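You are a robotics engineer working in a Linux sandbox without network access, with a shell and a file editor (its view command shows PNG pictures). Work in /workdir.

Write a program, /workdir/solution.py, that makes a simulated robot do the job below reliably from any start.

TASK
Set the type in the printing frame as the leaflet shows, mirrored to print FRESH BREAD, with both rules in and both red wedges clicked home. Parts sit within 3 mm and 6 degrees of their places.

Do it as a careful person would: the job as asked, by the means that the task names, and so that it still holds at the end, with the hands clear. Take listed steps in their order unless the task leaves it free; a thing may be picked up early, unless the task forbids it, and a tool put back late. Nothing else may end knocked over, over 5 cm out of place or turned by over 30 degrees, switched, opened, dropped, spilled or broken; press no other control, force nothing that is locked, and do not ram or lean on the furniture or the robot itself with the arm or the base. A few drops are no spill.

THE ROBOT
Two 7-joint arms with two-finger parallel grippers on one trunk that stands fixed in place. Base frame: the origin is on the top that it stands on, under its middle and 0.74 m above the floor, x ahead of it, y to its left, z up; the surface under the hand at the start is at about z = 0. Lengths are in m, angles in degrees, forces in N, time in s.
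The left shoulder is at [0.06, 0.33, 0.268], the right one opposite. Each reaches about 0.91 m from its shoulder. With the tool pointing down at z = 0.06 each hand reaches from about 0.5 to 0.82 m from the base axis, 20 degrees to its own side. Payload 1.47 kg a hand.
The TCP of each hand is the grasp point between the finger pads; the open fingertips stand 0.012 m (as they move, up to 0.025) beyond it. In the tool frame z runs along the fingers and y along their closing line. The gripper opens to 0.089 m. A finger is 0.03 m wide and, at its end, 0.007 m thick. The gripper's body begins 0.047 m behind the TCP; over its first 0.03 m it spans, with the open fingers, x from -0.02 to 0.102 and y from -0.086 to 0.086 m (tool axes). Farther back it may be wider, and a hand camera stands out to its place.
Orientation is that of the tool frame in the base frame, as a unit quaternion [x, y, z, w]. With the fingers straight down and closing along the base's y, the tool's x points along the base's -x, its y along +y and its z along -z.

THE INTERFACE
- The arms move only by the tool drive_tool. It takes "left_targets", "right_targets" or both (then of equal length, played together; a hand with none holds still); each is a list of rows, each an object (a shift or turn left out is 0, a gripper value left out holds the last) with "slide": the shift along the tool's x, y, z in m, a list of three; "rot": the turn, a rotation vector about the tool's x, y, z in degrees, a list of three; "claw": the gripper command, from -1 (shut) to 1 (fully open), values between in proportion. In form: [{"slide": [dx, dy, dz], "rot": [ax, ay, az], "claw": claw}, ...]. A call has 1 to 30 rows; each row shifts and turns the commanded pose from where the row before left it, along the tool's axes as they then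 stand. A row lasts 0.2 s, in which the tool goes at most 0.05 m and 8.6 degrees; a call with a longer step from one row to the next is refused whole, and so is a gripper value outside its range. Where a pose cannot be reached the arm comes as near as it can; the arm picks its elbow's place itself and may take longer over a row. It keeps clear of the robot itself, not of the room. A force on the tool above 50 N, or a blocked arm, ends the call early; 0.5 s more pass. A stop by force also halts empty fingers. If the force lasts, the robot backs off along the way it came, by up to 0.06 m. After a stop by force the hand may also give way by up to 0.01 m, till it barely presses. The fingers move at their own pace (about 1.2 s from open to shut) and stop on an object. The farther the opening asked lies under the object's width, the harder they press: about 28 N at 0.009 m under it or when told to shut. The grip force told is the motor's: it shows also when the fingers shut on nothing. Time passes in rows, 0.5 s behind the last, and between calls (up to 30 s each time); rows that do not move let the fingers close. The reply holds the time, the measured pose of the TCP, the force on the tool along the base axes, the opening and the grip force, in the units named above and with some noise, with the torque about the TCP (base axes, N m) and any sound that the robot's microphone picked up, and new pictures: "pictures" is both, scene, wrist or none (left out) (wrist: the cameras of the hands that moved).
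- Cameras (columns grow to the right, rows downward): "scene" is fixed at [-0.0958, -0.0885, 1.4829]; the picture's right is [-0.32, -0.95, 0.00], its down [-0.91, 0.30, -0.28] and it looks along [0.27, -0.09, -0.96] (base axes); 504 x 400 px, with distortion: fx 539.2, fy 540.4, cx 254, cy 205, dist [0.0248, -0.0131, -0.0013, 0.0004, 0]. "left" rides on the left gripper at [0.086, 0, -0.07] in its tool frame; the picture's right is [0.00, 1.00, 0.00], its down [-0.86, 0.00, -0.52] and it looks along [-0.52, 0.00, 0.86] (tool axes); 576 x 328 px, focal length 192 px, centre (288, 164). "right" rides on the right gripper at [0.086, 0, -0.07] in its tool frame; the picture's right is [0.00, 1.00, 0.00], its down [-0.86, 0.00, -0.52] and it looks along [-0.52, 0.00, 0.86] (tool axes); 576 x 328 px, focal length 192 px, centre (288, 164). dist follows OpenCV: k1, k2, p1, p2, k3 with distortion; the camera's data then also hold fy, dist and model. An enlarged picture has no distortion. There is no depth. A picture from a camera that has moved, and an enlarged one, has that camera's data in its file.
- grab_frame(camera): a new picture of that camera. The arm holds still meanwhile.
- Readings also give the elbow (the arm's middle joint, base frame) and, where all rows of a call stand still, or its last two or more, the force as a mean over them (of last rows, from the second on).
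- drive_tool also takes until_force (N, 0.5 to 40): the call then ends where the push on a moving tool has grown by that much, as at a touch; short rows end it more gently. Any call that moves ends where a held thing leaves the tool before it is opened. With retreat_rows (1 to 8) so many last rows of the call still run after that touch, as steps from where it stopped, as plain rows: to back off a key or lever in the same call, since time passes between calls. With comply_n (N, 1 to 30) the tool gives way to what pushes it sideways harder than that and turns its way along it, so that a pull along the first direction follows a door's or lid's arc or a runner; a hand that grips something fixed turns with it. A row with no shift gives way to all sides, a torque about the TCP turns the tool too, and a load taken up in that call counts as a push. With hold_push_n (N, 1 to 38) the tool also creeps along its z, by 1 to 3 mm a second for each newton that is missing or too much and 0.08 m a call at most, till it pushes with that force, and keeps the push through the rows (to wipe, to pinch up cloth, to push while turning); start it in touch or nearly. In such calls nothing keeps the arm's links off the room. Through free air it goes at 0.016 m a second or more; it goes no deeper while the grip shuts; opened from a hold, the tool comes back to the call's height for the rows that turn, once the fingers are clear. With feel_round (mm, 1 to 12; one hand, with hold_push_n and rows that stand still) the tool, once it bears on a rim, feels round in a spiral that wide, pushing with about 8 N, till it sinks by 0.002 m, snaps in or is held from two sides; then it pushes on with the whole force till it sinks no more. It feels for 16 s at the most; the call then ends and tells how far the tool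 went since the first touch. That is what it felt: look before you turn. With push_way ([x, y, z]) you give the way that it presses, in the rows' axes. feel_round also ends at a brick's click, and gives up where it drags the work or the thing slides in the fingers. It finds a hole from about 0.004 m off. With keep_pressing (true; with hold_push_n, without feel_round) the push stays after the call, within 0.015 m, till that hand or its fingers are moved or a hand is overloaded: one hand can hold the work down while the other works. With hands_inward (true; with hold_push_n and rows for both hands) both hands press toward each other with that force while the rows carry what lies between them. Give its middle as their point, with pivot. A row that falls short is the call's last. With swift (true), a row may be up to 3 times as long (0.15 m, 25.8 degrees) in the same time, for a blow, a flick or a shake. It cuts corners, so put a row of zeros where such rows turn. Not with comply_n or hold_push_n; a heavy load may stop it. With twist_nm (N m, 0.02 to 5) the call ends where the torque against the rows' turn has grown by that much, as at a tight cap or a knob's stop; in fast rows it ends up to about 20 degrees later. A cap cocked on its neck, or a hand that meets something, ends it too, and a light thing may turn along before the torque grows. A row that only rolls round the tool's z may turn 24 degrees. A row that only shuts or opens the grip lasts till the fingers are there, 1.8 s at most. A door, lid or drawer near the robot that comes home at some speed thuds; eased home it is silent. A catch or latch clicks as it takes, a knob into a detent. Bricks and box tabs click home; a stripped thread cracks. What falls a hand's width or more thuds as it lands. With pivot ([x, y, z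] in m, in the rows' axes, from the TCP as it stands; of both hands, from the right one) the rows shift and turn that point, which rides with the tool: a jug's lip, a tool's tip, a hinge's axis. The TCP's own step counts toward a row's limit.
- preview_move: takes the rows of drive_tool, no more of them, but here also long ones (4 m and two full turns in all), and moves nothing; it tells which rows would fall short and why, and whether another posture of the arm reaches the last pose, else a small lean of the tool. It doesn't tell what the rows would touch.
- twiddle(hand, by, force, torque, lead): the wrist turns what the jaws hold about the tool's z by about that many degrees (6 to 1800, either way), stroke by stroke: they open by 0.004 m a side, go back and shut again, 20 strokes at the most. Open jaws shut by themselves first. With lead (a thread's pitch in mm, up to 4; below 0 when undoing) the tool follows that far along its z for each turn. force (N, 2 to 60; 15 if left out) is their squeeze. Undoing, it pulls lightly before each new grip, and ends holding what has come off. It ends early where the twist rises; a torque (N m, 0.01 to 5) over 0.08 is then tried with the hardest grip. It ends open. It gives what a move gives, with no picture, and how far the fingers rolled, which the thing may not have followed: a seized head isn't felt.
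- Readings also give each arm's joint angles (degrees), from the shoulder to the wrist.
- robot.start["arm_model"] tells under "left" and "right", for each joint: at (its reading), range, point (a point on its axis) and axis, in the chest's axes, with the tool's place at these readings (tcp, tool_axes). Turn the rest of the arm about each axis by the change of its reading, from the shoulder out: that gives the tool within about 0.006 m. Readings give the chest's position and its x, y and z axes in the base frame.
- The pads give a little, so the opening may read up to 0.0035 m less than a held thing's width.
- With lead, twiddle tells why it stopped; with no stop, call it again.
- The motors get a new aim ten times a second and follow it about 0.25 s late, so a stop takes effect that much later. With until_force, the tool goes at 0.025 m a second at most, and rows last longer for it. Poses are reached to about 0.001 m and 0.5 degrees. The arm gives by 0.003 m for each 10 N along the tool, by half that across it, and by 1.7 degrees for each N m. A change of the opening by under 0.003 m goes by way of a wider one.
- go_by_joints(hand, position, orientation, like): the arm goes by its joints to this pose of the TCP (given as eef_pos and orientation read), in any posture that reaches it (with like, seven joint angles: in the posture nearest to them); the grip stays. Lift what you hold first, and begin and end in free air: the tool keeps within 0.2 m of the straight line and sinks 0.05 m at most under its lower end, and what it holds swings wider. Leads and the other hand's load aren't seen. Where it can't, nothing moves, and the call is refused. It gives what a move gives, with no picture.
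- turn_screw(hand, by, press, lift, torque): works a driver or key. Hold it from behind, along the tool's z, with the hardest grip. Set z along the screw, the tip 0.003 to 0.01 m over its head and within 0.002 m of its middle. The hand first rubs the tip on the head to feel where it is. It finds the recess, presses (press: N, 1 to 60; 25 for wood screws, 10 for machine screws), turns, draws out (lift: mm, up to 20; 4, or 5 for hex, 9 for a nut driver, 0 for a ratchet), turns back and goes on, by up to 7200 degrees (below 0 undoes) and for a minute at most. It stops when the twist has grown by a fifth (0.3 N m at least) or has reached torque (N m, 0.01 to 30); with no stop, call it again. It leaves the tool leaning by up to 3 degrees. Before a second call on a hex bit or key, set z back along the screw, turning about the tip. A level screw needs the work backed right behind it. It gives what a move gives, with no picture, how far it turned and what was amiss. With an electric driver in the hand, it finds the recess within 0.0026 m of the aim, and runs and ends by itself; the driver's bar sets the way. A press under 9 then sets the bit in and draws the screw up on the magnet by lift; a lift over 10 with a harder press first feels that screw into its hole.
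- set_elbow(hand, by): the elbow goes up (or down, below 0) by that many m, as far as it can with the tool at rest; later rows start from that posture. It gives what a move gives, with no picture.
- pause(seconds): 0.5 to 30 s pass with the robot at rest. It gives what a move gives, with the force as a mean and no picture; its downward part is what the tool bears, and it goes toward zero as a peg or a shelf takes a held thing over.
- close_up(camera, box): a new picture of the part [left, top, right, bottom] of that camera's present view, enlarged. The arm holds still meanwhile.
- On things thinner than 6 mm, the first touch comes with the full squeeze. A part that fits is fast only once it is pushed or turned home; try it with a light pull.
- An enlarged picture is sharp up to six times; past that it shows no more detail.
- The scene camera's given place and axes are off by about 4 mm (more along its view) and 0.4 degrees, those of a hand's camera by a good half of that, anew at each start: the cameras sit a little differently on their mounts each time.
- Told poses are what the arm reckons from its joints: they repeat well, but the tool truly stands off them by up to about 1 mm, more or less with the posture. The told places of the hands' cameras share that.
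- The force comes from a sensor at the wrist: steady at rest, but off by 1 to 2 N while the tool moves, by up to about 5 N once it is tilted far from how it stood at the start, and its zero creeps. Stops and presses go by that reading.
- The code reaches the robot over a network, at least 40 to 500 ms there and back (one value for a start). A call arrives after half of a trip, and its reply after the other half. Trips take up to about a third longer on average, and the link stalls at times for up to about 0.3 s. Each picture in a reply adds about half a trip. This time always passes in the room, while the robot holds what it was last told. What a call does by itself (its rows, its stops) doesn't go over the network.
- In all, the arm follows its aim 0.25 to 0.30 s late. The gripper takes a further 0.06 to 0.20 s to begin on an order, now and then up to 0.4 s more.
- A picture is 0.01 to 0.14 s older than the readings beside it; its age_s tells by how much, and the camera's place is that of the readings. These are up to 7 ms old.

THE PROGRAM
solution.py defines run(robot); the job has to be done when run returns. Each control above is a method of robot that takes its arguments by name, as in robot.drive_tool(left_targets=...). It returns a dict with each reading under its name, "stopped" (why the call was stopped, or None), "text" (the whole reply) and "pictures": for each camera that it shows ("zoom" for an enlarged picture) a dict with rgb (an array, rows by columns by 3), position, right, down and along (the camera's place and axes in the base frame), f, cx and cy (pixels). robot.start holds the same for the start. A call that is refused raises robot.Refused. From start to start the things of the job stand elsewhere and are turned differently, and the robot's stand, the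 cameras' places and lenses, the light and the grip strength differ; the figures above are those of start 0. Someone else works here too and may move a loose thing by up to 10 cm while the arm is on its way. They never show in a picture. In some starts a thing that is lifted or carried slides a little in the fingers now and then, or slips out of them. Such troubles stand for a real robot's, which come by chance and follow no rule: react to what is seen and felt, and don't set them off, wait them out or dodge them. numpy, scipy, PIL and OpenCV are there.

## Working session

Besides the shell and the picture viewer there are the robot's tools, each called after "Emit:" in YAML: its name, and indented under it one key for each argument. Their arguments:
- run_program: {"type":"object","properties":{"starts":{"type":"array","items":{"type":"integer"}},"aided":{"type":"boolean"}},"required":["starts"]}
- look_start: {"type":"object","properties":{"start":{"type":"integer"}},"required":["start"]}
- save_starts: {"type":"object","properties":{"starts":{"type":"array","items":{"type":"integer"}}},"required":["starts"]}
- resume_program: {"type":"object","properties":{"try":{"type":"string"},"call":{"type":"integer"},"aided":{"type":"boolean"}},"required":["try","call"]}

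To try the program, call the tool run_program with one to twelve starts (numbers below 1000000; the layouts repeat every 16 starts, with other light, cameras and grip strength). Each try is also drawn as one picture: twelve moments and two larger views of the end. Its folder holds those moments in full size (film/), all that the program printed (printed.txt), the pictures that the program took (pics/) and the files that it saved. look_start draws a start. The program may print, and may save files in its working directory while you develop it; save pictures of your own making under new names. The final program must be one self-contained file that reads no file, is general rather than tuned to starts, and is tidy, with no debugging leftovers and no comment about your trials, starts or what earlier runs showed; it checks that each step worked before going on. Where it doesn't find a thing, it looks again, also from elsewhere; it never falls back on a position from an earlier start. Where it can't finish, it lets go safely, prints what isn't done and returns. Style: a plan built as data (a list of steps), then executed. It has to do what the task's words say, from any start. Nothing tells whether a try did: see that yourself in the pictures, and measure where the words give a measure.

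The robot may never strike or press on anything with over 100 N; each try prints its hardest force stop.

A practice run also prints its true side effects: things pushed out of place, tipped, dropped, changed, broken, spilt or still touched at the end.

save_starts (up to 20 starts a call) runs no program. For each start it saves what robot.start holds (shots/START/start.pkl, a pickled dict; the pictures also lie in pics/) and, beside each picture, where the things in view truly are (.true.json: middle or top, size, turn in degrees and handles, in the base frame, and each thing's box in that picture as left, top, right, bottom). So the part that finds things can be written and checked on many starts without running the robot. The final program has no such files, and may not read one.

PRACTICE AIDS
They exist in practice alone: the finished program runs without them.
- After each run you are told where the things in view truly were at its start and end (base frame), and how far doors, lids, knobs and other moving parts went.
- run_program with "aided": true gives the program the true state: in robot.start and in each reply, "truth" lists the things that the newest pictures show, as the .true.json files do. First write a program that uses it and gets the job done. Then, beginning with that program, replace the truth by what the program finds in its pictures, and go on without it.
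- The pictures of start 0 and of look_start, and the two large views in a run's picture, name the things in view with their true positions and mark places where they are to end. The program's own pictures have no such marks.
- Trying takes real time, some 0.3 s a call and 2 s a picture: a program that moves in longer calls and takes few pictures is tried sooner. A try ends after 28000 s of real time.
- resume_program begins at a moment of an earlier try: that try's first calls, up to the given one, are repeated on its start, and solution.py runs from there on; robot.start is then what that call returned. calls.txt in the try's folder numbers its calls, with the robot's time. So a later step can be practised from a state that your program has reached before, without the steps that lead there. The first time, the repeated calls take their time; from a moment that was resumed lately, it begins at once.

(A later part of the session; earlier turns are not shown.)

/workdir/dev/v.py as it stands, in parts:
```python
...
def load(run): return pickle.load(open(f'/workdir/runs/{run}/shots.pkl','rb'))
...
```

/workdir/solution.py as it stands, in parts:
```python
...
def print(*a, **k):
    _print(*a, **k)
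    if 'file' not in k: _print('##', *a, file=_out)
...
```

```bash
cd /workdir/dev && cat p7_plan.py tail.py ed.py d.py && cut -c1-200 p1_glyphs.py | head -40 && cat e8.py | head -40
```

```text
# ---------------------------------------------------------------- the plan


@dataclass(frozen=True)
class Step:
    name: str
    action: Callable
    arguments: tuple = ()


def places_in_order():
    """The leaflet's order: each row from the right, so that it prints mirrored; the wedges; the rules."""
    letters, wedges, rules = [], [], []
    for side, word in (('far', 'FRESH'), ('near', 'BREAD')):
        left, right = POCKETS[side + ' row'][:2]
        edge = right - END_GAP + LETTER_GAP
        for kind in word:
            edge -= LETTER_GAP + SIZES[kind][0]
            letters.append(Place(kind, side + ' row', edge + SIZES[kind][0] / 2))
        wedges.append(Place('wedge', side + ' row', (left + edge) / 2))
        rules.append(Place('rule', side + ' rule', float(np.mean(POCKETS[side + ' rule'][:2]))))
    return letters + wedges + rules


def make_plan(job):
    places = places_in_order()
    return [
        Step('raise the hands', job.clear_hands),
        Step('find the frame', job.find_frame),
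        *(Step(f'calibrate the {arm.side} camera', job.calibrate, (arm,)) for arm in job.arms),
        Step('find the parts', job.find_parts, ([place.kind for place in places],)),
        *(Step(f'set {place}', job.set_part, (place,)) for place in places),
        Step('take the hands away', job.clear_hands),
    ]


def run(robot):
    job = Job(robot)
    plan = make_plan(job)
    for number, step in enumerate(plan):
        try:
            step.action(*step.arguments)
        except (Trouble, robot.Refused) as error:
            print(f'Cannot {step.name}: {error.args[0]}.')
            print('Not done: ' + '; '.join(step.name for step in plan[number:]) + '.')
            return
    print('FRESH BREAD is set and locked.')


# ================================================================ development logging
import pickle, sys, time, traceback
np.set_printoptions(precision=2, suppress=True, linewidth=220, legacy='1.25')
_LOG = {'fits': [], 'job': None}
_out = open('log.txt', 'w')
def _p(*a):
    print(*a, file=_out); _out.flush()
_print = print
def print(*a, **k):
    _print(*a, **k)
    if 'file' not in k: _print('##', *a, file=_out)
def _fmt(x):
    if isinstance(x, np.ndarray) and x.shape == (4, 4): return '<%.4f %.4f %.4f y%.1f t%.1f>' % (*x[:3, 3], yaw_of(x), tilt_of(x))
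    if isinstance(x, Arm): return x.side
    if isinstance(x, Part): return 'Part(%s %s)' % (x.kind, _fmt(x.pose))
    if isinstance(x, (tuple, list)): return '(' + ', '.join(map(_fmt, x[:6])) + ')'
    if callable(x): return 'fn'
    if isinstance(x, float): return '%.4f' % x
    return str(x)
def _trace(cls, name, enter=False):
    f = getattr(cls, name)
    def g(self, *a, **k):
        if enter: _p('>', name, _fmt(a), 't=%.0f cpu=%.0f' % (max(x.reply['clock'] for x in _LOG['job'].arms), time.process_time()))
        r = f(self, *a, **k)
        if not enter or r is not None: _p('  <', name, '' if enter else _fmt(a), '->', _fmt(r))
        return r
    setattr(cls, name, g)
for _n in ('pick', 'insert', 'put_down', 'search', 'set_part', 'calibrate', 'unload'): _trace(Job, _n, True)
for _n in ('identify', 'misfit'): _trace(Job, _n)
_init = Job.__init__
def _init2(self, robot):
    _init(self, robot); _LOG['job'] = self
Job.__init__ = _init2
_cal = calibrate
def calibrate(s, f):
    m, p = _cal(s, f); d = offset_of(m)
    _p('   mount', len(s), d[:3] * 1000, np.degrees(d[3:]), 'frame', _fmt(p), 'res', [tuple(np.round(offset_of(inverse(p) @ t @ m @ x)[:3] * 1000, 1)) for t, x in s], 'leaflet', _fmt(_LOG['job'].table.leaflet))
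    return m, p
_fit = fit
def fit(view, kind, guess, freedom, *a, **k):
    pose, sup = _fit(view, kind, guess, freedom, *a, **k)
    who = sys._getframe(1).f_code.co_name
    if who == '<genexpr>': who = sys._getframe(2).f_code.co_name
    if who.startswith(('sight', 'misfit')):
        d = offset_of(inverse(guess) @ pose); _p('    fit', who, kind, 'pic', view.number, d[:3] * 1000, np.degrees(d[3:]), 'sup %.2f' % sup)
        _LOG['fits'].append((who, kind, view.number, guess, pose, sup))
    return pose, sup
_enl = Arm.enlarge
_PICS = []
def _enl2(self, *a, **k):
    v = _enl(self, *a, **k); v.number = len(_PICS)
    _PICS.append(dict(jpg=cv2.imencode('.png', v.rgb.astype(np.uint8))[1], told=v.told, mount=self.mount, f=v.f, centre=v.centre, screens=v.screens, tool=self.tool.copy(), opening=self.opening, who=[sys._getframe(i).f_code.co_name for i in (1, 2)]))
    return v
Arm.enlarge = _enl2
_drive = Arm.drive
def _drive2(self, rows, **o):
    r = _drive(self, rows, **o)
    extra = [l for l in self.reply['text'].split('\n') if not l.startswith(('clock', 'left_', 'right_', 'chest', 'stopped in row'))and l.strip() and 'joints allow' not in l]
    if o or not r or extra:
        _p('    drive', len(rows), {k: v for k, v in o.items() if k != 'push_way'}, _fmt(self.tool), 'F', self.reply[self.side + '_contact_force'], 'w', self.opening, (self.reply['stopped'] or '').replace('stopped in ', '').replace('the force on the tool changed by as much as was asked', 'TOUCH').split('; the comm')[0][:110], extra or '')
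    return r
Arm.drive = _drive2
_settle = Arm.settle
def _settle2(self, tool, *a):
    t = self.reply['clock']; _settle(self, tool, *a); d = offset_of(inverse(tool) @ self.tool)
    if a: _p('    settle', d[:3] * 1000, np.degrees(d[3:]), '%.1fs' % (self.reply['clock'] - t))
Arm.settle = _settle2
_reaches = Arm.reaches
def _reaches2(self, poses):
    r = _reaches(self, poses)
    key = (self.side, tuple(self.stance(poses[-1]).round(1)))
    if not r and key != _LOG.get('last'): _p('    unreachable', self.side, self.stance()[:4], '->', self.stance(poses[-1]))
    _LOG['last'] = key
    return r
Arm.reaches = _reaches2
_run = run
def run(robot):
    try:
        _run(robot)
    except Exception:
        _p(traceback.format_exc()); raise
    finally:
        t = _LOG['job'].table
        pickle.dump(dict(pics=_PICS, fits=_LOG['fits'], frame=t.frame, leaflet=t.leaflet, loose=[(p.kind, p.pose) for p in t.loose], set=[(k.kind, k.pocket, k.x, p.pose) for k, p in t.set.items()]), open('dump.pkl', 'wb'))
def sub(f,a,b):
    s=open(f).read(); assert s.count(a)==1,(f,a,s.count(a)); open(f,'w').write(s.replace(a,b))
def between(f,a,b,new):
    s=open(f).read(); i=s.index(a); j=s.index(b,i) if b else len(s); open(f,'w').write(s[:i]+new+s[j:])
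from all import *
import pickle,glob,v
np.set_printoptions(precision=2, suppress=True, linewidth=220, legacy='1.25')
def dump(run): return pickle.load(open(f'/workdir/runs/{run}/dump.pkl','rb'))
def view_of(p):
    t=p['told']; w=View(dict(rgb=cv2.imdecode(p['jpg'],-1),position=t[:3,3],right=t[:3,0],down=t[:3,1],along=t[:3,2],f=p['f'],cx=p['centre'][0]+.5,cy=p['centre'][1]+.5),p['mount'],p['screens']); return w
def overlay(view,kind,pose,k=2,others=()):
    im=cv2.resize(view.rgb.astype(np.uint8),None,fx=k,fy=k,interpolation=cv2.INTER_CUBIC)
    if pose is not None:
        e=visible_edges(view,kind,pose,others)
        for q in (view.project(carry(pose,e.points))+.5)*k-.5: cv2.circle(im,tuple(np.round(q*16).astype(int)),20,(0,255,0),-1,cv2.LINE_AA,4)
    return im
def show(run,nums,path='/tmp/a.png',cols=2,scale=0.6):
    D=dump(run); ims=[]
    for n in nums:
        f=[x for x in D['fits'] if x[2]==n]; w=view_of(D['pics'][n])
        ims.append(overlay(w,f[-1][1],f[-1][4]) if f else overlay(w,None,None))
    v.montage(ims,cols,path,scale,nums)
if __name__=='__main__':
    import sys; show(sys.argv[1],list(map(int,sys.argv[2].split(','))),cols=int(sys.argv[3]) if len(sys.argv)>3 else 2,scale=float(sys.argv[4]) if len(sys.argv)>4 else 0.6)

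# Mirrored letter faces as seen from above, in 0.1 mm. Each loop has the ink on its left.
GLYPHS = {
    'F': '-108,146 -108,99 47,99 47,8 -103,8 -103,-39 47,-39 47,-146 108,-146 108,146',
    'R': '-135,-146 -66,-146 2,-35 74,-35 74,-146 135,-146 135,146 -36,145 -67,138 -99,118 '
         '-109,104 -119,79 -120,52 -116,30 -107,12 -94,-4 -77,-16 -56,-23 | -55,75 -45,88 -28,96 '
         '-5,99 74,99 74,12 -13,13 -38,19 -49,27 -57,42 -59,57',
    'E': '119,-146 119,146 -111,146 -111,99 58,99 58,25 -98,25 -98,-22 58,-22 58,-99 -119,-99 '
         '-119,-146',
    'S': '-100,-119 -76,-134 -55,-141 -16,-146 24,-145 47,-142 76,-132 91,-122 110,-103 124,-68 '
         '66,-59 60,-74 48,-89 29,-98 4,-102 -18,-101 -42,-97 -57,-87 -65,-73 -63,-50 -48,-35 '
         '-25,-26 59,-5 81,6 97,22 108,46 110,76 103,101 94,115 82,126 46,141 23,145 -16,146 '
         '-67,137 -82,130 -100,114 -108,101 -116,75 -59,67 -52,83 -41,95 -24,102 -2,104 22,102 '
         '39,96 49,85 53,70 48,54 33,41 -70,13 -91,4 -108,-11 -121,-36 -123,-71 -116,-97',
    'H': '-125,-146 -64,-146 -64,-21 64,-21 64,-146 125,-146 125,146 64,146 64,30 -64,30 -64,146 '
         '-125,146',
    'B': '-107,-119 -74,-138 -42,-145 130,-146 130,146 -29,145 -70,136 -98,117 -106,105 -111,90 '
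         '-113,67 -110,50 -102,35 -91,23 -76,14 -57,8 -81,2 -101,-7 -116,-19 -125,-36 -130,-56 '
         '-128,-82 -122,-98 | -48,49 -51,65 -49,78 -44,88 -32,96 -7,101 69,101 69,28 -19,30 '
         '-36,35 | -65,-40 -54,-27 -35,-20 69,-17 69,-101 -19,-101 -47,-95 -58,-87 -66,-73 '
         '-68,-58',
    'A': '-143,-146 -82,-146 -56,-72 56,-72 82,-146 143,-146 36,146 -36,146 | 0,101 42,-25 '
         '-42,-25',
    'D': '-90,109 -108,88 -120,64 -128,35 -131,2 -124,-50 -113,-77 -97,-100 -78,-119 -62,-129 '
         '-18,-144 12,-146 131,-146 131,146 -10,144 -55,132 | -23,89 15,99 69,99 69,-99 8,-99 '
         '-10,-95 -33,-84 -56,-57 -67,-20 -68,14 -65,34 -50,68 -38,80',
    'K': '-138,-146 -65,-146 40,-12 76,-40 76,-146 138,-146 138,146 76,146 76,14 -56,146 '
         '-127,146 -2,23',
    'O': '-144,1 -134,-59 -105,-107 -84,-124 -59,-136 1,-146 60,-137 85,-124 106,-107 134,-60 '
         '144,1 134,62 122,87 106,108 85,125 60,137 0,146 -60,137 -85,125 -106,108 -134,62 | '
         '-71,59 -42,89 -9,99 36,93 62,74 78,43 83,-10 75,-50 56,-79 27,-96 -9,-99 -42,-89 '
         '-61,-73 -78,-42 -83,-11 -80,33',
    'P': '-92,122 -113,93 -120,65 -117,27 -100,-7 -77,-28 -44,-40 59,-43 59,-146 121,-146 '
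         '121,146 -36,145 -67,137 | -51,81 -37,92 -17,98 59,99 59,4 -12,4 -41,13 -53,27 -58,42 '
         '-58,64',
}

def run(robot):
    import pickle
    np.set_printoptions(precision=2, suppress=True, linewidth=220, legacy='1.25')
    out = open('log.txt', 'w')
    P = lambda *a: print(*a, file=out, flush=True)
    P(list(robot.start.keys()))
    first = pickle.load(open('/workdir/shots/1/start.pkl', 'rb'))
    real = robot.start
    robot.start = first
    job = Job(robot)
    reply = robot.pause(seconds=0.5)
    for a in job.arms: a.note(reply)
    D = pickle.load(open('/workdir/runs/013_start1/dump.pkl', 'rb'))
    job.table.frame, job.table.leaflet = D['frame'], D['leaflet']
    job.table.loose = [Part(k, p) for k, p in D['loose']]
    arm = job.arms[0]
    P(reply['left_joint angles'], reply['left_elbow'], arm.stance())
    pv = robot.preview_move
    def pv2(**k):
        r = pv(**k); P('   prev', len(k['left_targets']), r['text'][:330]); return r
    robot.preview_move = pv2
    part = job.table.lying('E')[0]
    def attempt():
        for s, a, hold, pose in sorted(job.grasps(part, (0, 90, 180, 270), (0, -12, 12, -24, 24)), key=lambda g: g[0])[:2]:
            P(s, a.side, hold, a.stance(pose @ hold.tool))
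            P(job.route(arm, behind(pose @ hold.tool, HOVER), [pose @ hold.tool]) is not None)
    attempt()
    job.park(arm); P('parked', arm.reply['left_joint angles'], arm.reply['left_elbow'])
    attempt()
    out.close()
```

View /workdir/start0/pics/000_scene.png

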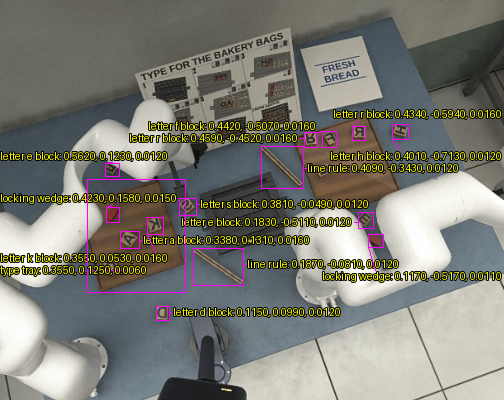

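```bash
cd /workdir && ls runs | tail -30; ls runs/013_start5; cat shots/5/pics/*scene*.true.json | head -c 2500; grep -v -e identify -e unreachable -e sight_frame runs/013_start5/log.txt | tail -70 | cut -c1-220
```

```text
004_start3
005_start7
006_start7
007_start0
007_start1
007_start13
007_start15
007_start2
007_start4
007_start7
007_start9
008_start3
008_start7
009_start3
010_start7
011_start3
011_start4
011_start7
011_start9
012_start7
013_start0
013_start1
013_start2
013_start3
013_start4
013_start5
013_start6
013_start8
014_start1
015_start1
calls.txt
dump.pkl
film
film.png
log.txt
pics
printed.txt
solution.py
{"time_s": 0.0, "things": [{"name": "letter f block", "centre": [0.106, -0.122, 0.012], "size": [0.026, 0.036, 0.023], "yaw": 137.0, "tilt": 0, "foot_top_z": [0.0, 0.023], "box": [272, 229, 289, 245]}, {"name": "letter r block", "centre": [0.048, -0.479, 0.012], "size": [0.032, 0.036, 0.023], "yaw": -2.0, "tilt": 0, "foot_top_z": [0.0, 0.023], "box": [422, 254, 428, 267]}, {"name": "letter e block", "centre": [0.418, -0.113, 0.012], "size": [0.029, 0.036, 0.023], "yaw": -41.0, "tilt": 0, "foot_top_z": [0.0, 0.023], "box": [269, 112, 286, 129]}, {"name": "letter s block", "centre": [0.456, 0.19, 0.012], "size": [0.03, 0.036, 0.023], "yaw": -4.0, "tilt": 0, "foot_top_z": [0.0, 0.023], "box": [157, 99, 173, 113]}, {"name": "letter h block", "centre": [0.341, -0.372, 0.016], "size": [0.03, 0.036, 0.023], "yaw": -140.0, "tilt": 0, "foot_top_z": [0.004, 0.027], "box": [365, 139, 385, 158]}, {"name": "letter b block", "centre": [0.239, -0.368, 0.016], "size": [0.031, 0.036, 0.023], "yaw": 32.0, "tilt": 0, "foot_top_z": [0.004, 0.027], "box": [365, 178, 384, 195]}, {"name": "letter r block", "centre": [0.225, -0.456, 0.016], "size": [0.032, 0.036, 0.023], "yaw":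 125.0, "tilt": 0, "foot_top_z": [0.004, 0.027], "box": [398, 183, 409, 195]}, {"name": "letter e block", "centre": [0.242, 0.245, 0.016], "size": [0.029, 0.036, 0.023], "yaw": -107.0, "tilt": 0, "foot_top_z": [0.004, 0.027], "box": [134, 176, 150, 193]}, {"name": "letter a block", "centre": [0.077, 0.121, 0.012], "size": [0.033, 0.036, 0.023], "yaw": -111.0, "tilt": 0, "foot_top_z": [0.0, 0.023], "box": [179, 239, 197, 256]}, {"name": "letter d block", "centre": [0.431, -0.016, 0.012], "size": [0.031, 0.036, 0.023], "yaw": 17.0, "tilt": 0, "foot_top_z": [0.0, 0.023], "box": [233, 107, 250, 123]}, {"name": "line rule", "centre": [0.204, 0.114, 0.012], "size": [0.16, 0.012, 0.023], "yaw": -11.0, "tilt": 0, "foot_top_z": [0.0, 0.023], "box": [182, 169, 201, 229]}, {"name": "line rule", "centre": [0.294, -0.213, 0.012], "size": [0.16, 0.012, 0.023], "yaw": 3.0, "tilt": 0, "foot_top_z": [0.0, 0.023], "box": [311, 136, 320, 197]}, {"name": "locking wedge", "centre": [0.259, -0.306, 0.015], "size": [0.02, 0.036, 0.021], "yaw": 119.0, "tilt": 0, "foot_top_z": [0.004, 0.025], "box": [344, 171, 358, 187]}, {"name": "locking wedge", "centre": [0.014, 0.209, 0.011], "size": [0.02, 0.036, 0.021], "yaw": -152.0, "tilt": 0, "foot_top_z": [0.0, 0.021], "box": [145, 265, 162, 278]}, {"name": "leaflet", "centre": [0.6, -0.1## the wedge in the near row: the wedge does not click home
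> unload () t=604 cpu=26
> put_down (left, <0.3200 0.1200 0.0000 y-0.0 t0.0>) t=604 cpu=27
    drive 11 {'until_force': 4} <0.3165 0.1197 0.0366 y-179.7 t177.1> F [-0.3, -0.3, 0.9] w 0.0359 row 11 (left hand): TOUCH 
> search (fn, None) t=616 cpu=27
> pick (left, Part(wedge <0.3205 0.1196 -0.0022 y0.3 t0.2>), Hold(kind='wedge', turn=180, pitch=0), <0.3205 0.1196 -0.0022 y0.3 t0.0>) t=616 cpu=27
    drive 7 {'until_force': 6} <0.3101 0.1195 0.0348 y-179.7 t172.1> F [0.0, -0.3, 0.3] w 0.0466  
> insert (left, the wedge in the near row) t=626 cpu=27
    fit sight_load wedge pic 147 [0.83 0.2  0.03] [-0.04 -3.28 -0.08] sup 1.00
    drive 4 {'until_force': 6} <0.2321 0.0342 0.0614 y90.2 t176.6> F [0.0, -0.3, 0.0] w 0.0359  
    settle [ 0.44  0.44 -0.61] [-0.52 -0.06 -0.15] 0.0s
    drive 10 {'until_force': 8} <0.2322 0.0337 0.0497 y89.8 t176.6> F [2.7, 0.3, 1.6] w 0.0359  
    drive 7 {'until_force': 4} <0.2324 0.0336 0.0493 y89.7 t176.6> F [1.0, -0.3, 0.6] w 0.0359 row 3 (left hand): TOUCH 
    drive 20 {'until_force': 20} <0.2324 0.0336 0.0448 y89.8 t176.7> F [0.4, 0.3, 1.0] w 0.0359 row 13 (left hand): TOUCH 
    drive 20 {'until_force': 35} <0.2323 0.0337 0.0444 y89.8 t176.9> F [0.5, 2.1, 2.5] w 0.0359 row 13 (left hand): TOUCH 
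    drive 7 {'until_force': 5} <0.2326 0.0339 0.0507 y89.9 t176.4> F [2.9, 0.3, -1.3] w 0.0359  
## the wedge in the near row: the wedge does not click home
> unload () t=645 cpu=27
> put_down (left, <0.3200 0.1200 0.0000 y-0.0 t0.0>) t=645 cpu=28
    drive 11 {'until_force': 4} <0.3154 0.1195 0.0366 y-179.7 t176.9> F [-0.3, 0.0, 0.8] w 0.0359 row 11 (left hand): TOUCH 
> search (fn, None) t=656 cpu=28
> pick (left, Part(wedge <0.3207 0.1197 -0.0018 y0.3 t0.2>), Hold(kind='wedge', turn=180, pitch=0), <0.3207 0.1197 -0.0018 y0.3 t0.0>) t=656 cpu=28
    drive 7 {'until_force': 6} <0.3097 0.1189 0.0340 y-179.8 t171.9> F [-0.4, -0.5, 0.0] w 0.0466  
> insert (left, the wedge in the near row) t=666 cpu=28
    fit sight_load wedge pic 150 [0.8  0.11 0.57] [-0.04 -2.84 -0.13] sup 0.94
    drive 4 {'until_force': 6} <0.2329 0.0352 0.0608 y90.2 t177.1> F [0.0, -0.5, 0.0] w 0.0359  
    settle [ 0.03 -0.28 -0.67] [ 0.13 -0.   -0.13] 0.0s
    drive 10 {'until_force': 8} <0.2326 0.0343 0.0492 y90.2 t177.2> F [-0.2, -0.7, 0.5] w 0.0359  
    drive 7 {'until_force': 4} <0.2327 0.0342 0.0490 y90.2 t177.2> F [0.1, -1.0, 0.8] w 0.0359 row 3 (left hand): TOUCH 
    drive 20 {'until_force': 20} <0.2329 0.0341 0.0446 y90.1 t177.4> F [-0.3, -2.9, 0.8] w 0.0359 row 14 (left hand): TOUCH 
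    drive 20 {'until_force': 35} <0.2328 0.0342 0.0444 y90.0 t177.6> F [-0.7, -3.1, 1.3] w 0.0359 row 14 (left hand): TOUCH 
    drive 7 {'until_force': 5} <0.2327 0.0342 0.0458 y90.2 t177.5> F [0.1, -1.8, 0.1] w 0.0359 row 5 (left hand): TOUCH 
  < insert  -> Part(wedge <0.2329 0.0285 0.0080 y-90.0 t0.3>)
    fit misfit wedge pic 153 [ 1.29  0.52 -0.74] [ 0.03 -0.34  0.47] sup 1.00
    fit misfit wedge pic 153 [ 0.03  0.52 -0.88] [ 0.13 -0.49  0.44] sup 0.00
    fit misfit wedge pic 153 [-1.59  0.52 -0.63] [ 0.02 -0.6   0.48] sup 1.00
  < misfit (left, the wedge in the near row, <0.2329 0.0285 0.0080 y-90.0 t0.3>) -> (<0.2334 0.0272 0.0072 y-89.5 t0.7>, sits badly)
## the wedge in the near row: it sits badly
> unload () t=687 cpu=28
> search (fn, [0.23 0.03]) t=687 cpu=28
> pick (right, Part(wedge <0.2334 0.0272 0.0072 y-89.5 t0.7>), Hold(kind='wedge', turn=0, pitch=0), <0.2334 0.0272 0.0072 y-89.5 t0.0>) t=692 cpu=28
## the wedge in the near row: the wedge lies otherwise than it did
> unload () t=699 cpu=28
> search (fn, None) t=699 cpu=28
> pick (left, Part(wedge <0.2353 0.0282 0.0072 y-85.7 t7.5>), Hold(kind='wedge', turn=0, pitch=0), <0.2353 0.0282 0.0072 y94.3 t7.5>) t=704 cpu=29
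    drive 6 {'until_force': 6} <0.2336 0.0212 0.0450 y92.3 t180.0> F [0.0, -0.3, 0.3] w 0.0466  
> insert (left, the wedge in the near row) t=718 cpu=29
    fit sight_load wedge pic 156 [ 0.78  0.16 -1.13] [0.04 1.72 0.02] sup 0.43
## the wedge in the near row: the wedge does not sit in the fingers as it should
> unload () t=723 cpu=29
> put_down (left, <0.3200 0.1200 0.0000 y-0.0 t0.0>) t=723 cpu=29
    drive 10 {'until_force': 4} <0.3142 0.1200 0.0484 y0.1 t179.7> F [-0.2, 0.2, -0.2] w 0.0359 row 6 (left hand): TOUCH 
> search (fn, None) t=738 cpu=29
> pick (left, Part(wedge <0.3207 0.1199 0.0103 y0.1 t0.3>), Hold(kind='wedge', turn=180, pitch=0), <0.3207 0.1199 0.0103 y0.1 t0.0>) t=738 cpu=29
    drive 7 {'until_force': 6} <0.3217 0.1193 0.0369 y176.3 t169.2> F [-0.4, -0.3, 0.2] w 0.0462  
> insert (left, the wedge in the near row) t=754 cpu=30
    fit sight_load wedge pic 158 [ 0.51 -0.34 -0.13] [-0.35 -3.87 -0.18] sup 0.61
    drive 4 {'until_force': 6} <0.2327 0.0345 0.0621 y90.1 t176.4> F [0.5, 0.1, -0.2] w 0.0359  
    settle [-0.77  0.2  -0.04] [ 0.1   0.17 -0.08] 0.8s
    drive 10 {'until_force': 8} <0.2329 0.0326 0.0527 y90.1 t176.3> F [0.3, -1.1, 0.9] w 0.0359 row 10 (left hand): TOUCH 
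    drive 7 {'until_force': 4} <0.2328 0.0331 0.0529 y90.1 t176.2> F [-0.2, -0.9, 1.0] w 0.0359 row 3 (left hand): TOUCH 
    drive 20 {'until_force': 20} <0.2331 0.0296 0.0448 y90.0 t176.6> F [-0.2, -0.6, 1.6] w 0.0359 row 17 (left hand): TOUCH 
    drive 21 {'until_force': 35} <0.2333 0.0286 0.0444 y89.8 t176.6> F [-0.2, 0.6, 1.7] w 0.0359 row 12 (left hand): TOUCH 
    drive 8 {'until_force': 5} <0.2335 0.0300 0.0517 y89.8 t176.6> F [0.1, -0.2, -0.3] w 0.0359  
## the wedge in the near row: the wedge does not click home
> unload () t=776 cpu=30
> put_down (left, <0.3200 0.1200 0.0000 y-0.0 t0.0>) t=776 cpu=30
    drive 11 {'until_force': 4} <0.3156 0.1199 0.0367 y-179.9 t176.1> F [-0.3, 0.1, 1.0] w 0.0359 row 11 (left hand): TOUCH 
## Cannot set the wedge in the near row: the wedge does not click home.
## Not done: set the wedge in the near row; set the rule in the far slot; set the rule in the near slot; take the hands away.
```

```bash
cd /workdir && cut -c1-260 runs/014_start1/log.txt | grep -v prev | head -30; echo ----; cut -c1-260 runs/015_start1/log.txt | grep -v prev | head -50; sed -n '/^def run(robot):/,$p' runs/015_start1/solution.py | tail -45; for i in 0 1 2 3 4 5 6 7 8 9 10 11 12 13 14 15; do python3 -c "
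import pickle;s=pickle.load(open('shots/$i/start.pkl','rb'));print($i,s['left_joint angles'],s['right_joint angles'])"; done; python3 -c "
import pickle;s=pickle.load(open('shots/0/start.pkl','rb'));print(s['arm_model']['left'])"
```

```text
['stopped', 'text', 'clock', 'left_eef_pos', 'left_orientation', 'left_contact_force', 'left_torque', 'left_grip_width', 'left_gripper_force', 'left_joint angles', 'left_elbow', 'right_eef_pos', 'right_orientation', 'right_contact_force', 'right_torque', 'righ
TEXT [65, 0.11, 0.04, -90, 0, 0, 0] 17 left hand would fall short: row 15, 16, 17 (row 15: the arm would meet the robot's body; short by 0.026 m and 0.0 degrees; no clear posture reaches the last pose from here)
TEXT [65, 0.11, 0.04, -45, 0, 0, 0] 13 left hand would fall short: row 11, 12, 13 (row 11: joint 2, 4 at its end (1 is at the shoulder); short by 0.021 m and 0.0 degrees; no clear posture reaches the last pose from here)
TEXT [65, 0.11, 0.04, 0, 0, 0, 0] 13 left hand would fall short: row 11, 12, 13 (row 11: joint 2, 4 at its end (1 is at the shoulder); short by 0.02 m and 0.0 degrees; no clear posture reaches the last pose from here; it does with the tool turned by [-14.0, -5
TEXT [65, 0.11, 0.04, 45, 0, 0, 0] 14 left hand would fall short: row 12, 13, 14 (row 12: joint 2, 4 at its end (1 is at the shoulder); short by 0.021 m and 0.0 degrees; no clear posture reaches the last pose from here; it does with the tool turned by [-5.0, 1
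near 65 0 0.11 xxxxx
TEXT [65, 0.135, 0.04, -45, 0, 0, 0] 13 left hand would fall short: row 12, 13 (row 12: joint 2, 4 at its end (1 is at the shoulder); short by 0.021 m and 0.0 degrees; another posture of the arm reaches the last pose)
near 65 0 0.135 xxxxx
TEXT [65, 0.16, 0.04, -90, 0, 0, 0] 16 left hand would fall short: row 16 (row 16: joint 4 at its end (1 is at the shoulder); short by 0.02 m and 0.0 degrees; another posture of the arm reaches the last pose)
near 65 0 0.16 xxxxx
near 65 0 0.19 .....
TEXT [65, 0.11, 0.04, -45, 0, -12, 0] 13 left hand would fall short: row 12, 13 (row 12: the arm would meet the robot's body; short by 0.005 m and 0.0 degrees; no clear posture reaches the last pose from here)
TEXT [65, 0.11, 0.04, 0, 0, -12, 0] 13 left hand would fall short: row 13 (row 13: joint 2, 4 at its end (1 is at the shoulder); short by 0.004 m and 0.0 degrees; another posture of the arm reaches the last pose)
near 65 -12 0.11 xxxxx
TEXT [65, 0.135, 0.04, -90, 0, -12, 0] 18 left hand would fall short: row 17, 18 (row 17: the arm would meet the robot's body; short by 0.023 m and 0.0 degrees; no clear posture reaches the last pose from here; it does with the tool turned by [-28.0, -10.0, 4.
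TEXT [65, 0.135, 0.04, 90, 0, -12, 0] 20 left hand would fall short: row 19, 20 (row 19: the arm would meet the robot's body; short by 0.02 m and 0.0 degrees; no clear posture reaches the last pose from here; it does with the tool turned by [-13.0, 6.0, -3.0] 
near 65 -12 0.135 x...x
TEXT [65, 0.16, 0.04, -90, 0, -12, 0] 17 left hand would fall short: row 17 (row 17: the arm would meet the robot's body; short by 0.017 m and 0.0 degrees; another posture of the arm reaches the last pose)
near 65 -12 0.16 x...x
near 65 -12 0.19 .....
near 65 -24 0.11 xx..x
TEXT [65, 0.135, 0.04, -90, 0, -24, 0] 18 left hand would fall short: row 17, 18 (row 17: the arm would meet the robot's body; short by 0.025 m and 0.0 degrees; no clear posture reaches the last pose from here; it does with the tool turned by [-12.0, 6.0, 6.0]
near 65 -24 0.135 x...x
near 65 -24 0.16 .....
near 65 -24 0.19 .....
near -30 0 0.11 xxxxx
TEXT [-30, 0.135, 0.04, -90, 0, 0, 0] 30 left hand would fall short: row 29, 30 (row 29: joint 4 at its end (1 is at the shoulder); short by 0.023 m and 0.0 degrees; no clear posture reaches the last pose from here; it does with the tool turned by [15.0, 26.0,
TEXT [-30, 0.135, 0.04, 90, 0, 0, 0] 21 left hand would fall short: row 20, 21 (row 20: joint 4 at its end (1 is at the shoulder); short by 0.023 m and 0.0 degrees; no clear posture reaches the last pose from here)
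near -30 0 0.135 xxxxx
near -30 0 0.16 xxxxx
----
['stopped', 'text', 'clock', 'left_eef_pos', 'left_orientation', 'left_contact_force', 'left_torque', 'left_grip_width', 'left_gripper_force', 'left_joint angles', 'left_elbow', 'right_eef_pos', 'right_orientation', 'right_contact_force', 'right_torque', 'righ
[-74.4, 40.8, 120.5, 162.2, -46.0, 52.3, -3.6] [0.1501, 0.4831, 0.5069] [-51.81   0.28   0.09 -37.86   0.24  -0.57  -0.  ]
2.745087028285991 left Hold(kind='E', turn=270, pitch=-12) [ 68.44   0.14   0.04   7.04   0.   -12.     0.  ]
False
3.0020540189136877 left Hold(kind='E', turn=270, pitch=-24) [ 68.68   0.14   0.04   6.8    0.   -24.     0.  ]
False
parked [-158.8, 63.5, 135.1, 133.4, -50.2, 88.4, 44.0] [-0.156, 0.453, 0.4322]
2.745087028285991 left Hold(kind='E', turn=270, pitch=-12) [ 68.44   0.14   0.04   7.04   0.   -12.     0.  ]
False
3.0020540189136877 left Hold(kind='E', turn=270, pitch=-24) [ 68.68   0.14   0.04   6.8    0.   -24.     0.  ]
False
def run(robot):
    job = Job(robot)
    plan = make_plan(job)
    for number, step in enumerate(plan):
        try:
            step.action(*step.arguments)
        except (Trouble, robot.Refused) as error:
            print(f'Cannot {step.name}: {error.args[0]}.')
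            print('Not done: ' + '; '.join(step.name for step in plan[number:]) + '.')
            return
    print('FRESH BREAD is set and locked.')

def run(robot):
    import pickle
    np.set_printoptions(precision=2, suppress=True, linewidth=220, legacy='1.25')
    out = open('log.txt', 'w')
    P = lambda *a: print(*a, file=out, flush=True)
    P(list(robot.start.keys()))
    first = pickle.load(open('/workdir/shots/1/start.pkl', 'rb'))
    real = robot.start
    robot.start = first
    job = Job(robot)
    reply = robot.pause(seconds=0.5)
    for a in job.arms: a.note(reply)
    D = pickle.load(open('/workdir/runs/013_start1/dump.pkl', 'rb'))
    job.table.frame, job.table.leaflet = D['frame'], D['leaflet']
    job.table.loose = [Part(k, p) for k, p in D['loose']]
    arm = job.arms[0]
    P(reply['left_joint angles'], reply['left_elbow'], arm.stance())
    pv = robot.preview_move
    def pv2(**k):
        r = pv(**k); P('   prev', len(k['left_targets']), r['text'][:330]); return r
    robot.preview_move = pv2
    part = job.table.lying('E')[0]
    def attempt():
        for s, a, hold, pose in sorted(job.grasps(part, (0, 90, 180, 270), (0, -12, 12, -24, 24)), key=lambda g: g[0])[:2]:
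            P(s, a.side, hold, a.stance(pose @ hold.tool))
            P(job.route(arm, behind(pose @ hold.tool, HOVER), [pose @ hold.tool]) is not None)
    attempt()
    job.park(arm); P('parked', arm.reply['left_joint angles'], arm.reply['left_elbow'])
    attempt()
    out.close()
0 [44.3, 5.4, 5.7, 98.9, -0.5, 75.7, -129.8] [-79.5, -15.1, -7.9, 112.6, -2.1, 82.4, 93.2]
1 [57.8, -43.6, -42.2, 124.8, -27.4, 90.4, -155.6] [36.7, -8.4, 4.0, 113.4, 0.5, 75.0, -139.5]
2 [33.9, 15.2, 9.9, 99.4, -2.8, 65.6, -135.3] [-59.6, -29.9, 25.8, 121.6, 12.6, 85.9, 142.1]
3 [67.6, -46.5, -51.3, 130.6, -34.7, 84.0, -148.9] [57.0, -19.3, -19.1, 124.2, -6.5, 74.4, -139.3]
4 [13.2, 15.0, 25.6, 86.2, -6.7, 80.2, -140.7] [-86.7, -15.4, 20.9, 126.5, 5.8, 68.1, 111.3]
5 [31.8, 15.0, 13.2, 93.9, -3.6, 71.5, -134.3] [-59.3, -30.7, 30.3, 131.6, 15.4, 76.0, 143.6]
6 [26.5, 7.2, 12.8, 88.8, -1.6, 84.2, -140.6] [-60.7, -25.2, 38.6, 122.9, 15.7, 77.7, 151.7]
7 [18.4, 10.8, 19.5, 87.8, -3.6, 82.0, -142.0] [62.0, -36.4, -48.6, 123.5, -26.7, 83.2, -157.0]
8 [25.9, 6.5, 13.0, 100.1, -1.5, 73.6, -140.8] [77.4, -31.1, -65.0, 123.6, -29.3, 73.0, -154.7]
9 [19.3, 22.1, 21.4, 84.4, -8.1, 75.1, -138.7] [81.3, -31.9, -73.6, 117.5, -31.7, 75.0, -160.4]
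10 [39.0, -15.5, -14.6, 125.0, -4.1, 70.1, -153.6] [59.6, -24.2, -21.4, 118.8, -8.7, 84.0, -139.2]
11 [35.2, 16.3, 9.5, 97.9, -2.9, 66.1, -134.4] [-79.8, -15.2, -8.0, 122.3, -2.2, 72.7, 93.2]
12 [42.5, -8.6, -14.2, 119.9, -2.3, 68.5, -150.7] [59.1, -28.7, -22.2, 123.6, -10.5, 83.4, -139.4]
13 [32.5, -7.8, 8.2, 107.9, 1.2, 79.8, -139.6] [-88.9, -17.0, 25.7, 121.3, 7.6, 74.3, 113.8]
14 [3.9, 18.3, 30.7, 90.5, -9.6, 73.8, -144.0] [-65.6, -15.5, 43.9, 123.2, 11.5, 68.4, 153.0]
15 [41.2, 3.8, 7.7, 98.2, -0.5, 78.1, -131.0] [-86.7, -15.1, -1.9, 114.3, -0.5, 80.8, 91.6]
{'at': [44.32, 5.42, 5.72, 98.94, -0.54, 75.71, -129.83], 'range': [[-175.0, 175.0], [-116.0, 118.0], [-175.0, 175.0], [-3.0, 181.0], [-175.0, 175.0], [-95.0, 178.0], [-175.0, 175.0]], 'point': [[0.06, 0.33, 0.0], [0.06, 0.33, 0.0], [0.0798, 0.3107, 0.2917], [0.1133, 0.2706, 0.2868], [0.3388, 0.0016, 0.2771], [0.3388, 0.0016, 0.2771], [0.3875, -0.0567, 0.1801]], 'axis': [[0.0, 0.0, -1.0], [0.6987, 0.7154, 0.0], [-0.0675, 0.0659, -0.9955], [0.7662, 0.6426, -0.0094], [-0.6208, 0.7439, 0.2475], [0.7677, 0.6408, -0.0004], [0.0007, -0.0003, 1.0]], 'slides': [False, False, False, False, False, False, False], 'tcp': [0.3874, -0.0567, 0.0303], 'tool_axes': [[-1.0, -0.0005, 0.0007], [-0.0005, 1.0, 0.0003], [-0.0007, 0.0003, -1.0]]}
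```

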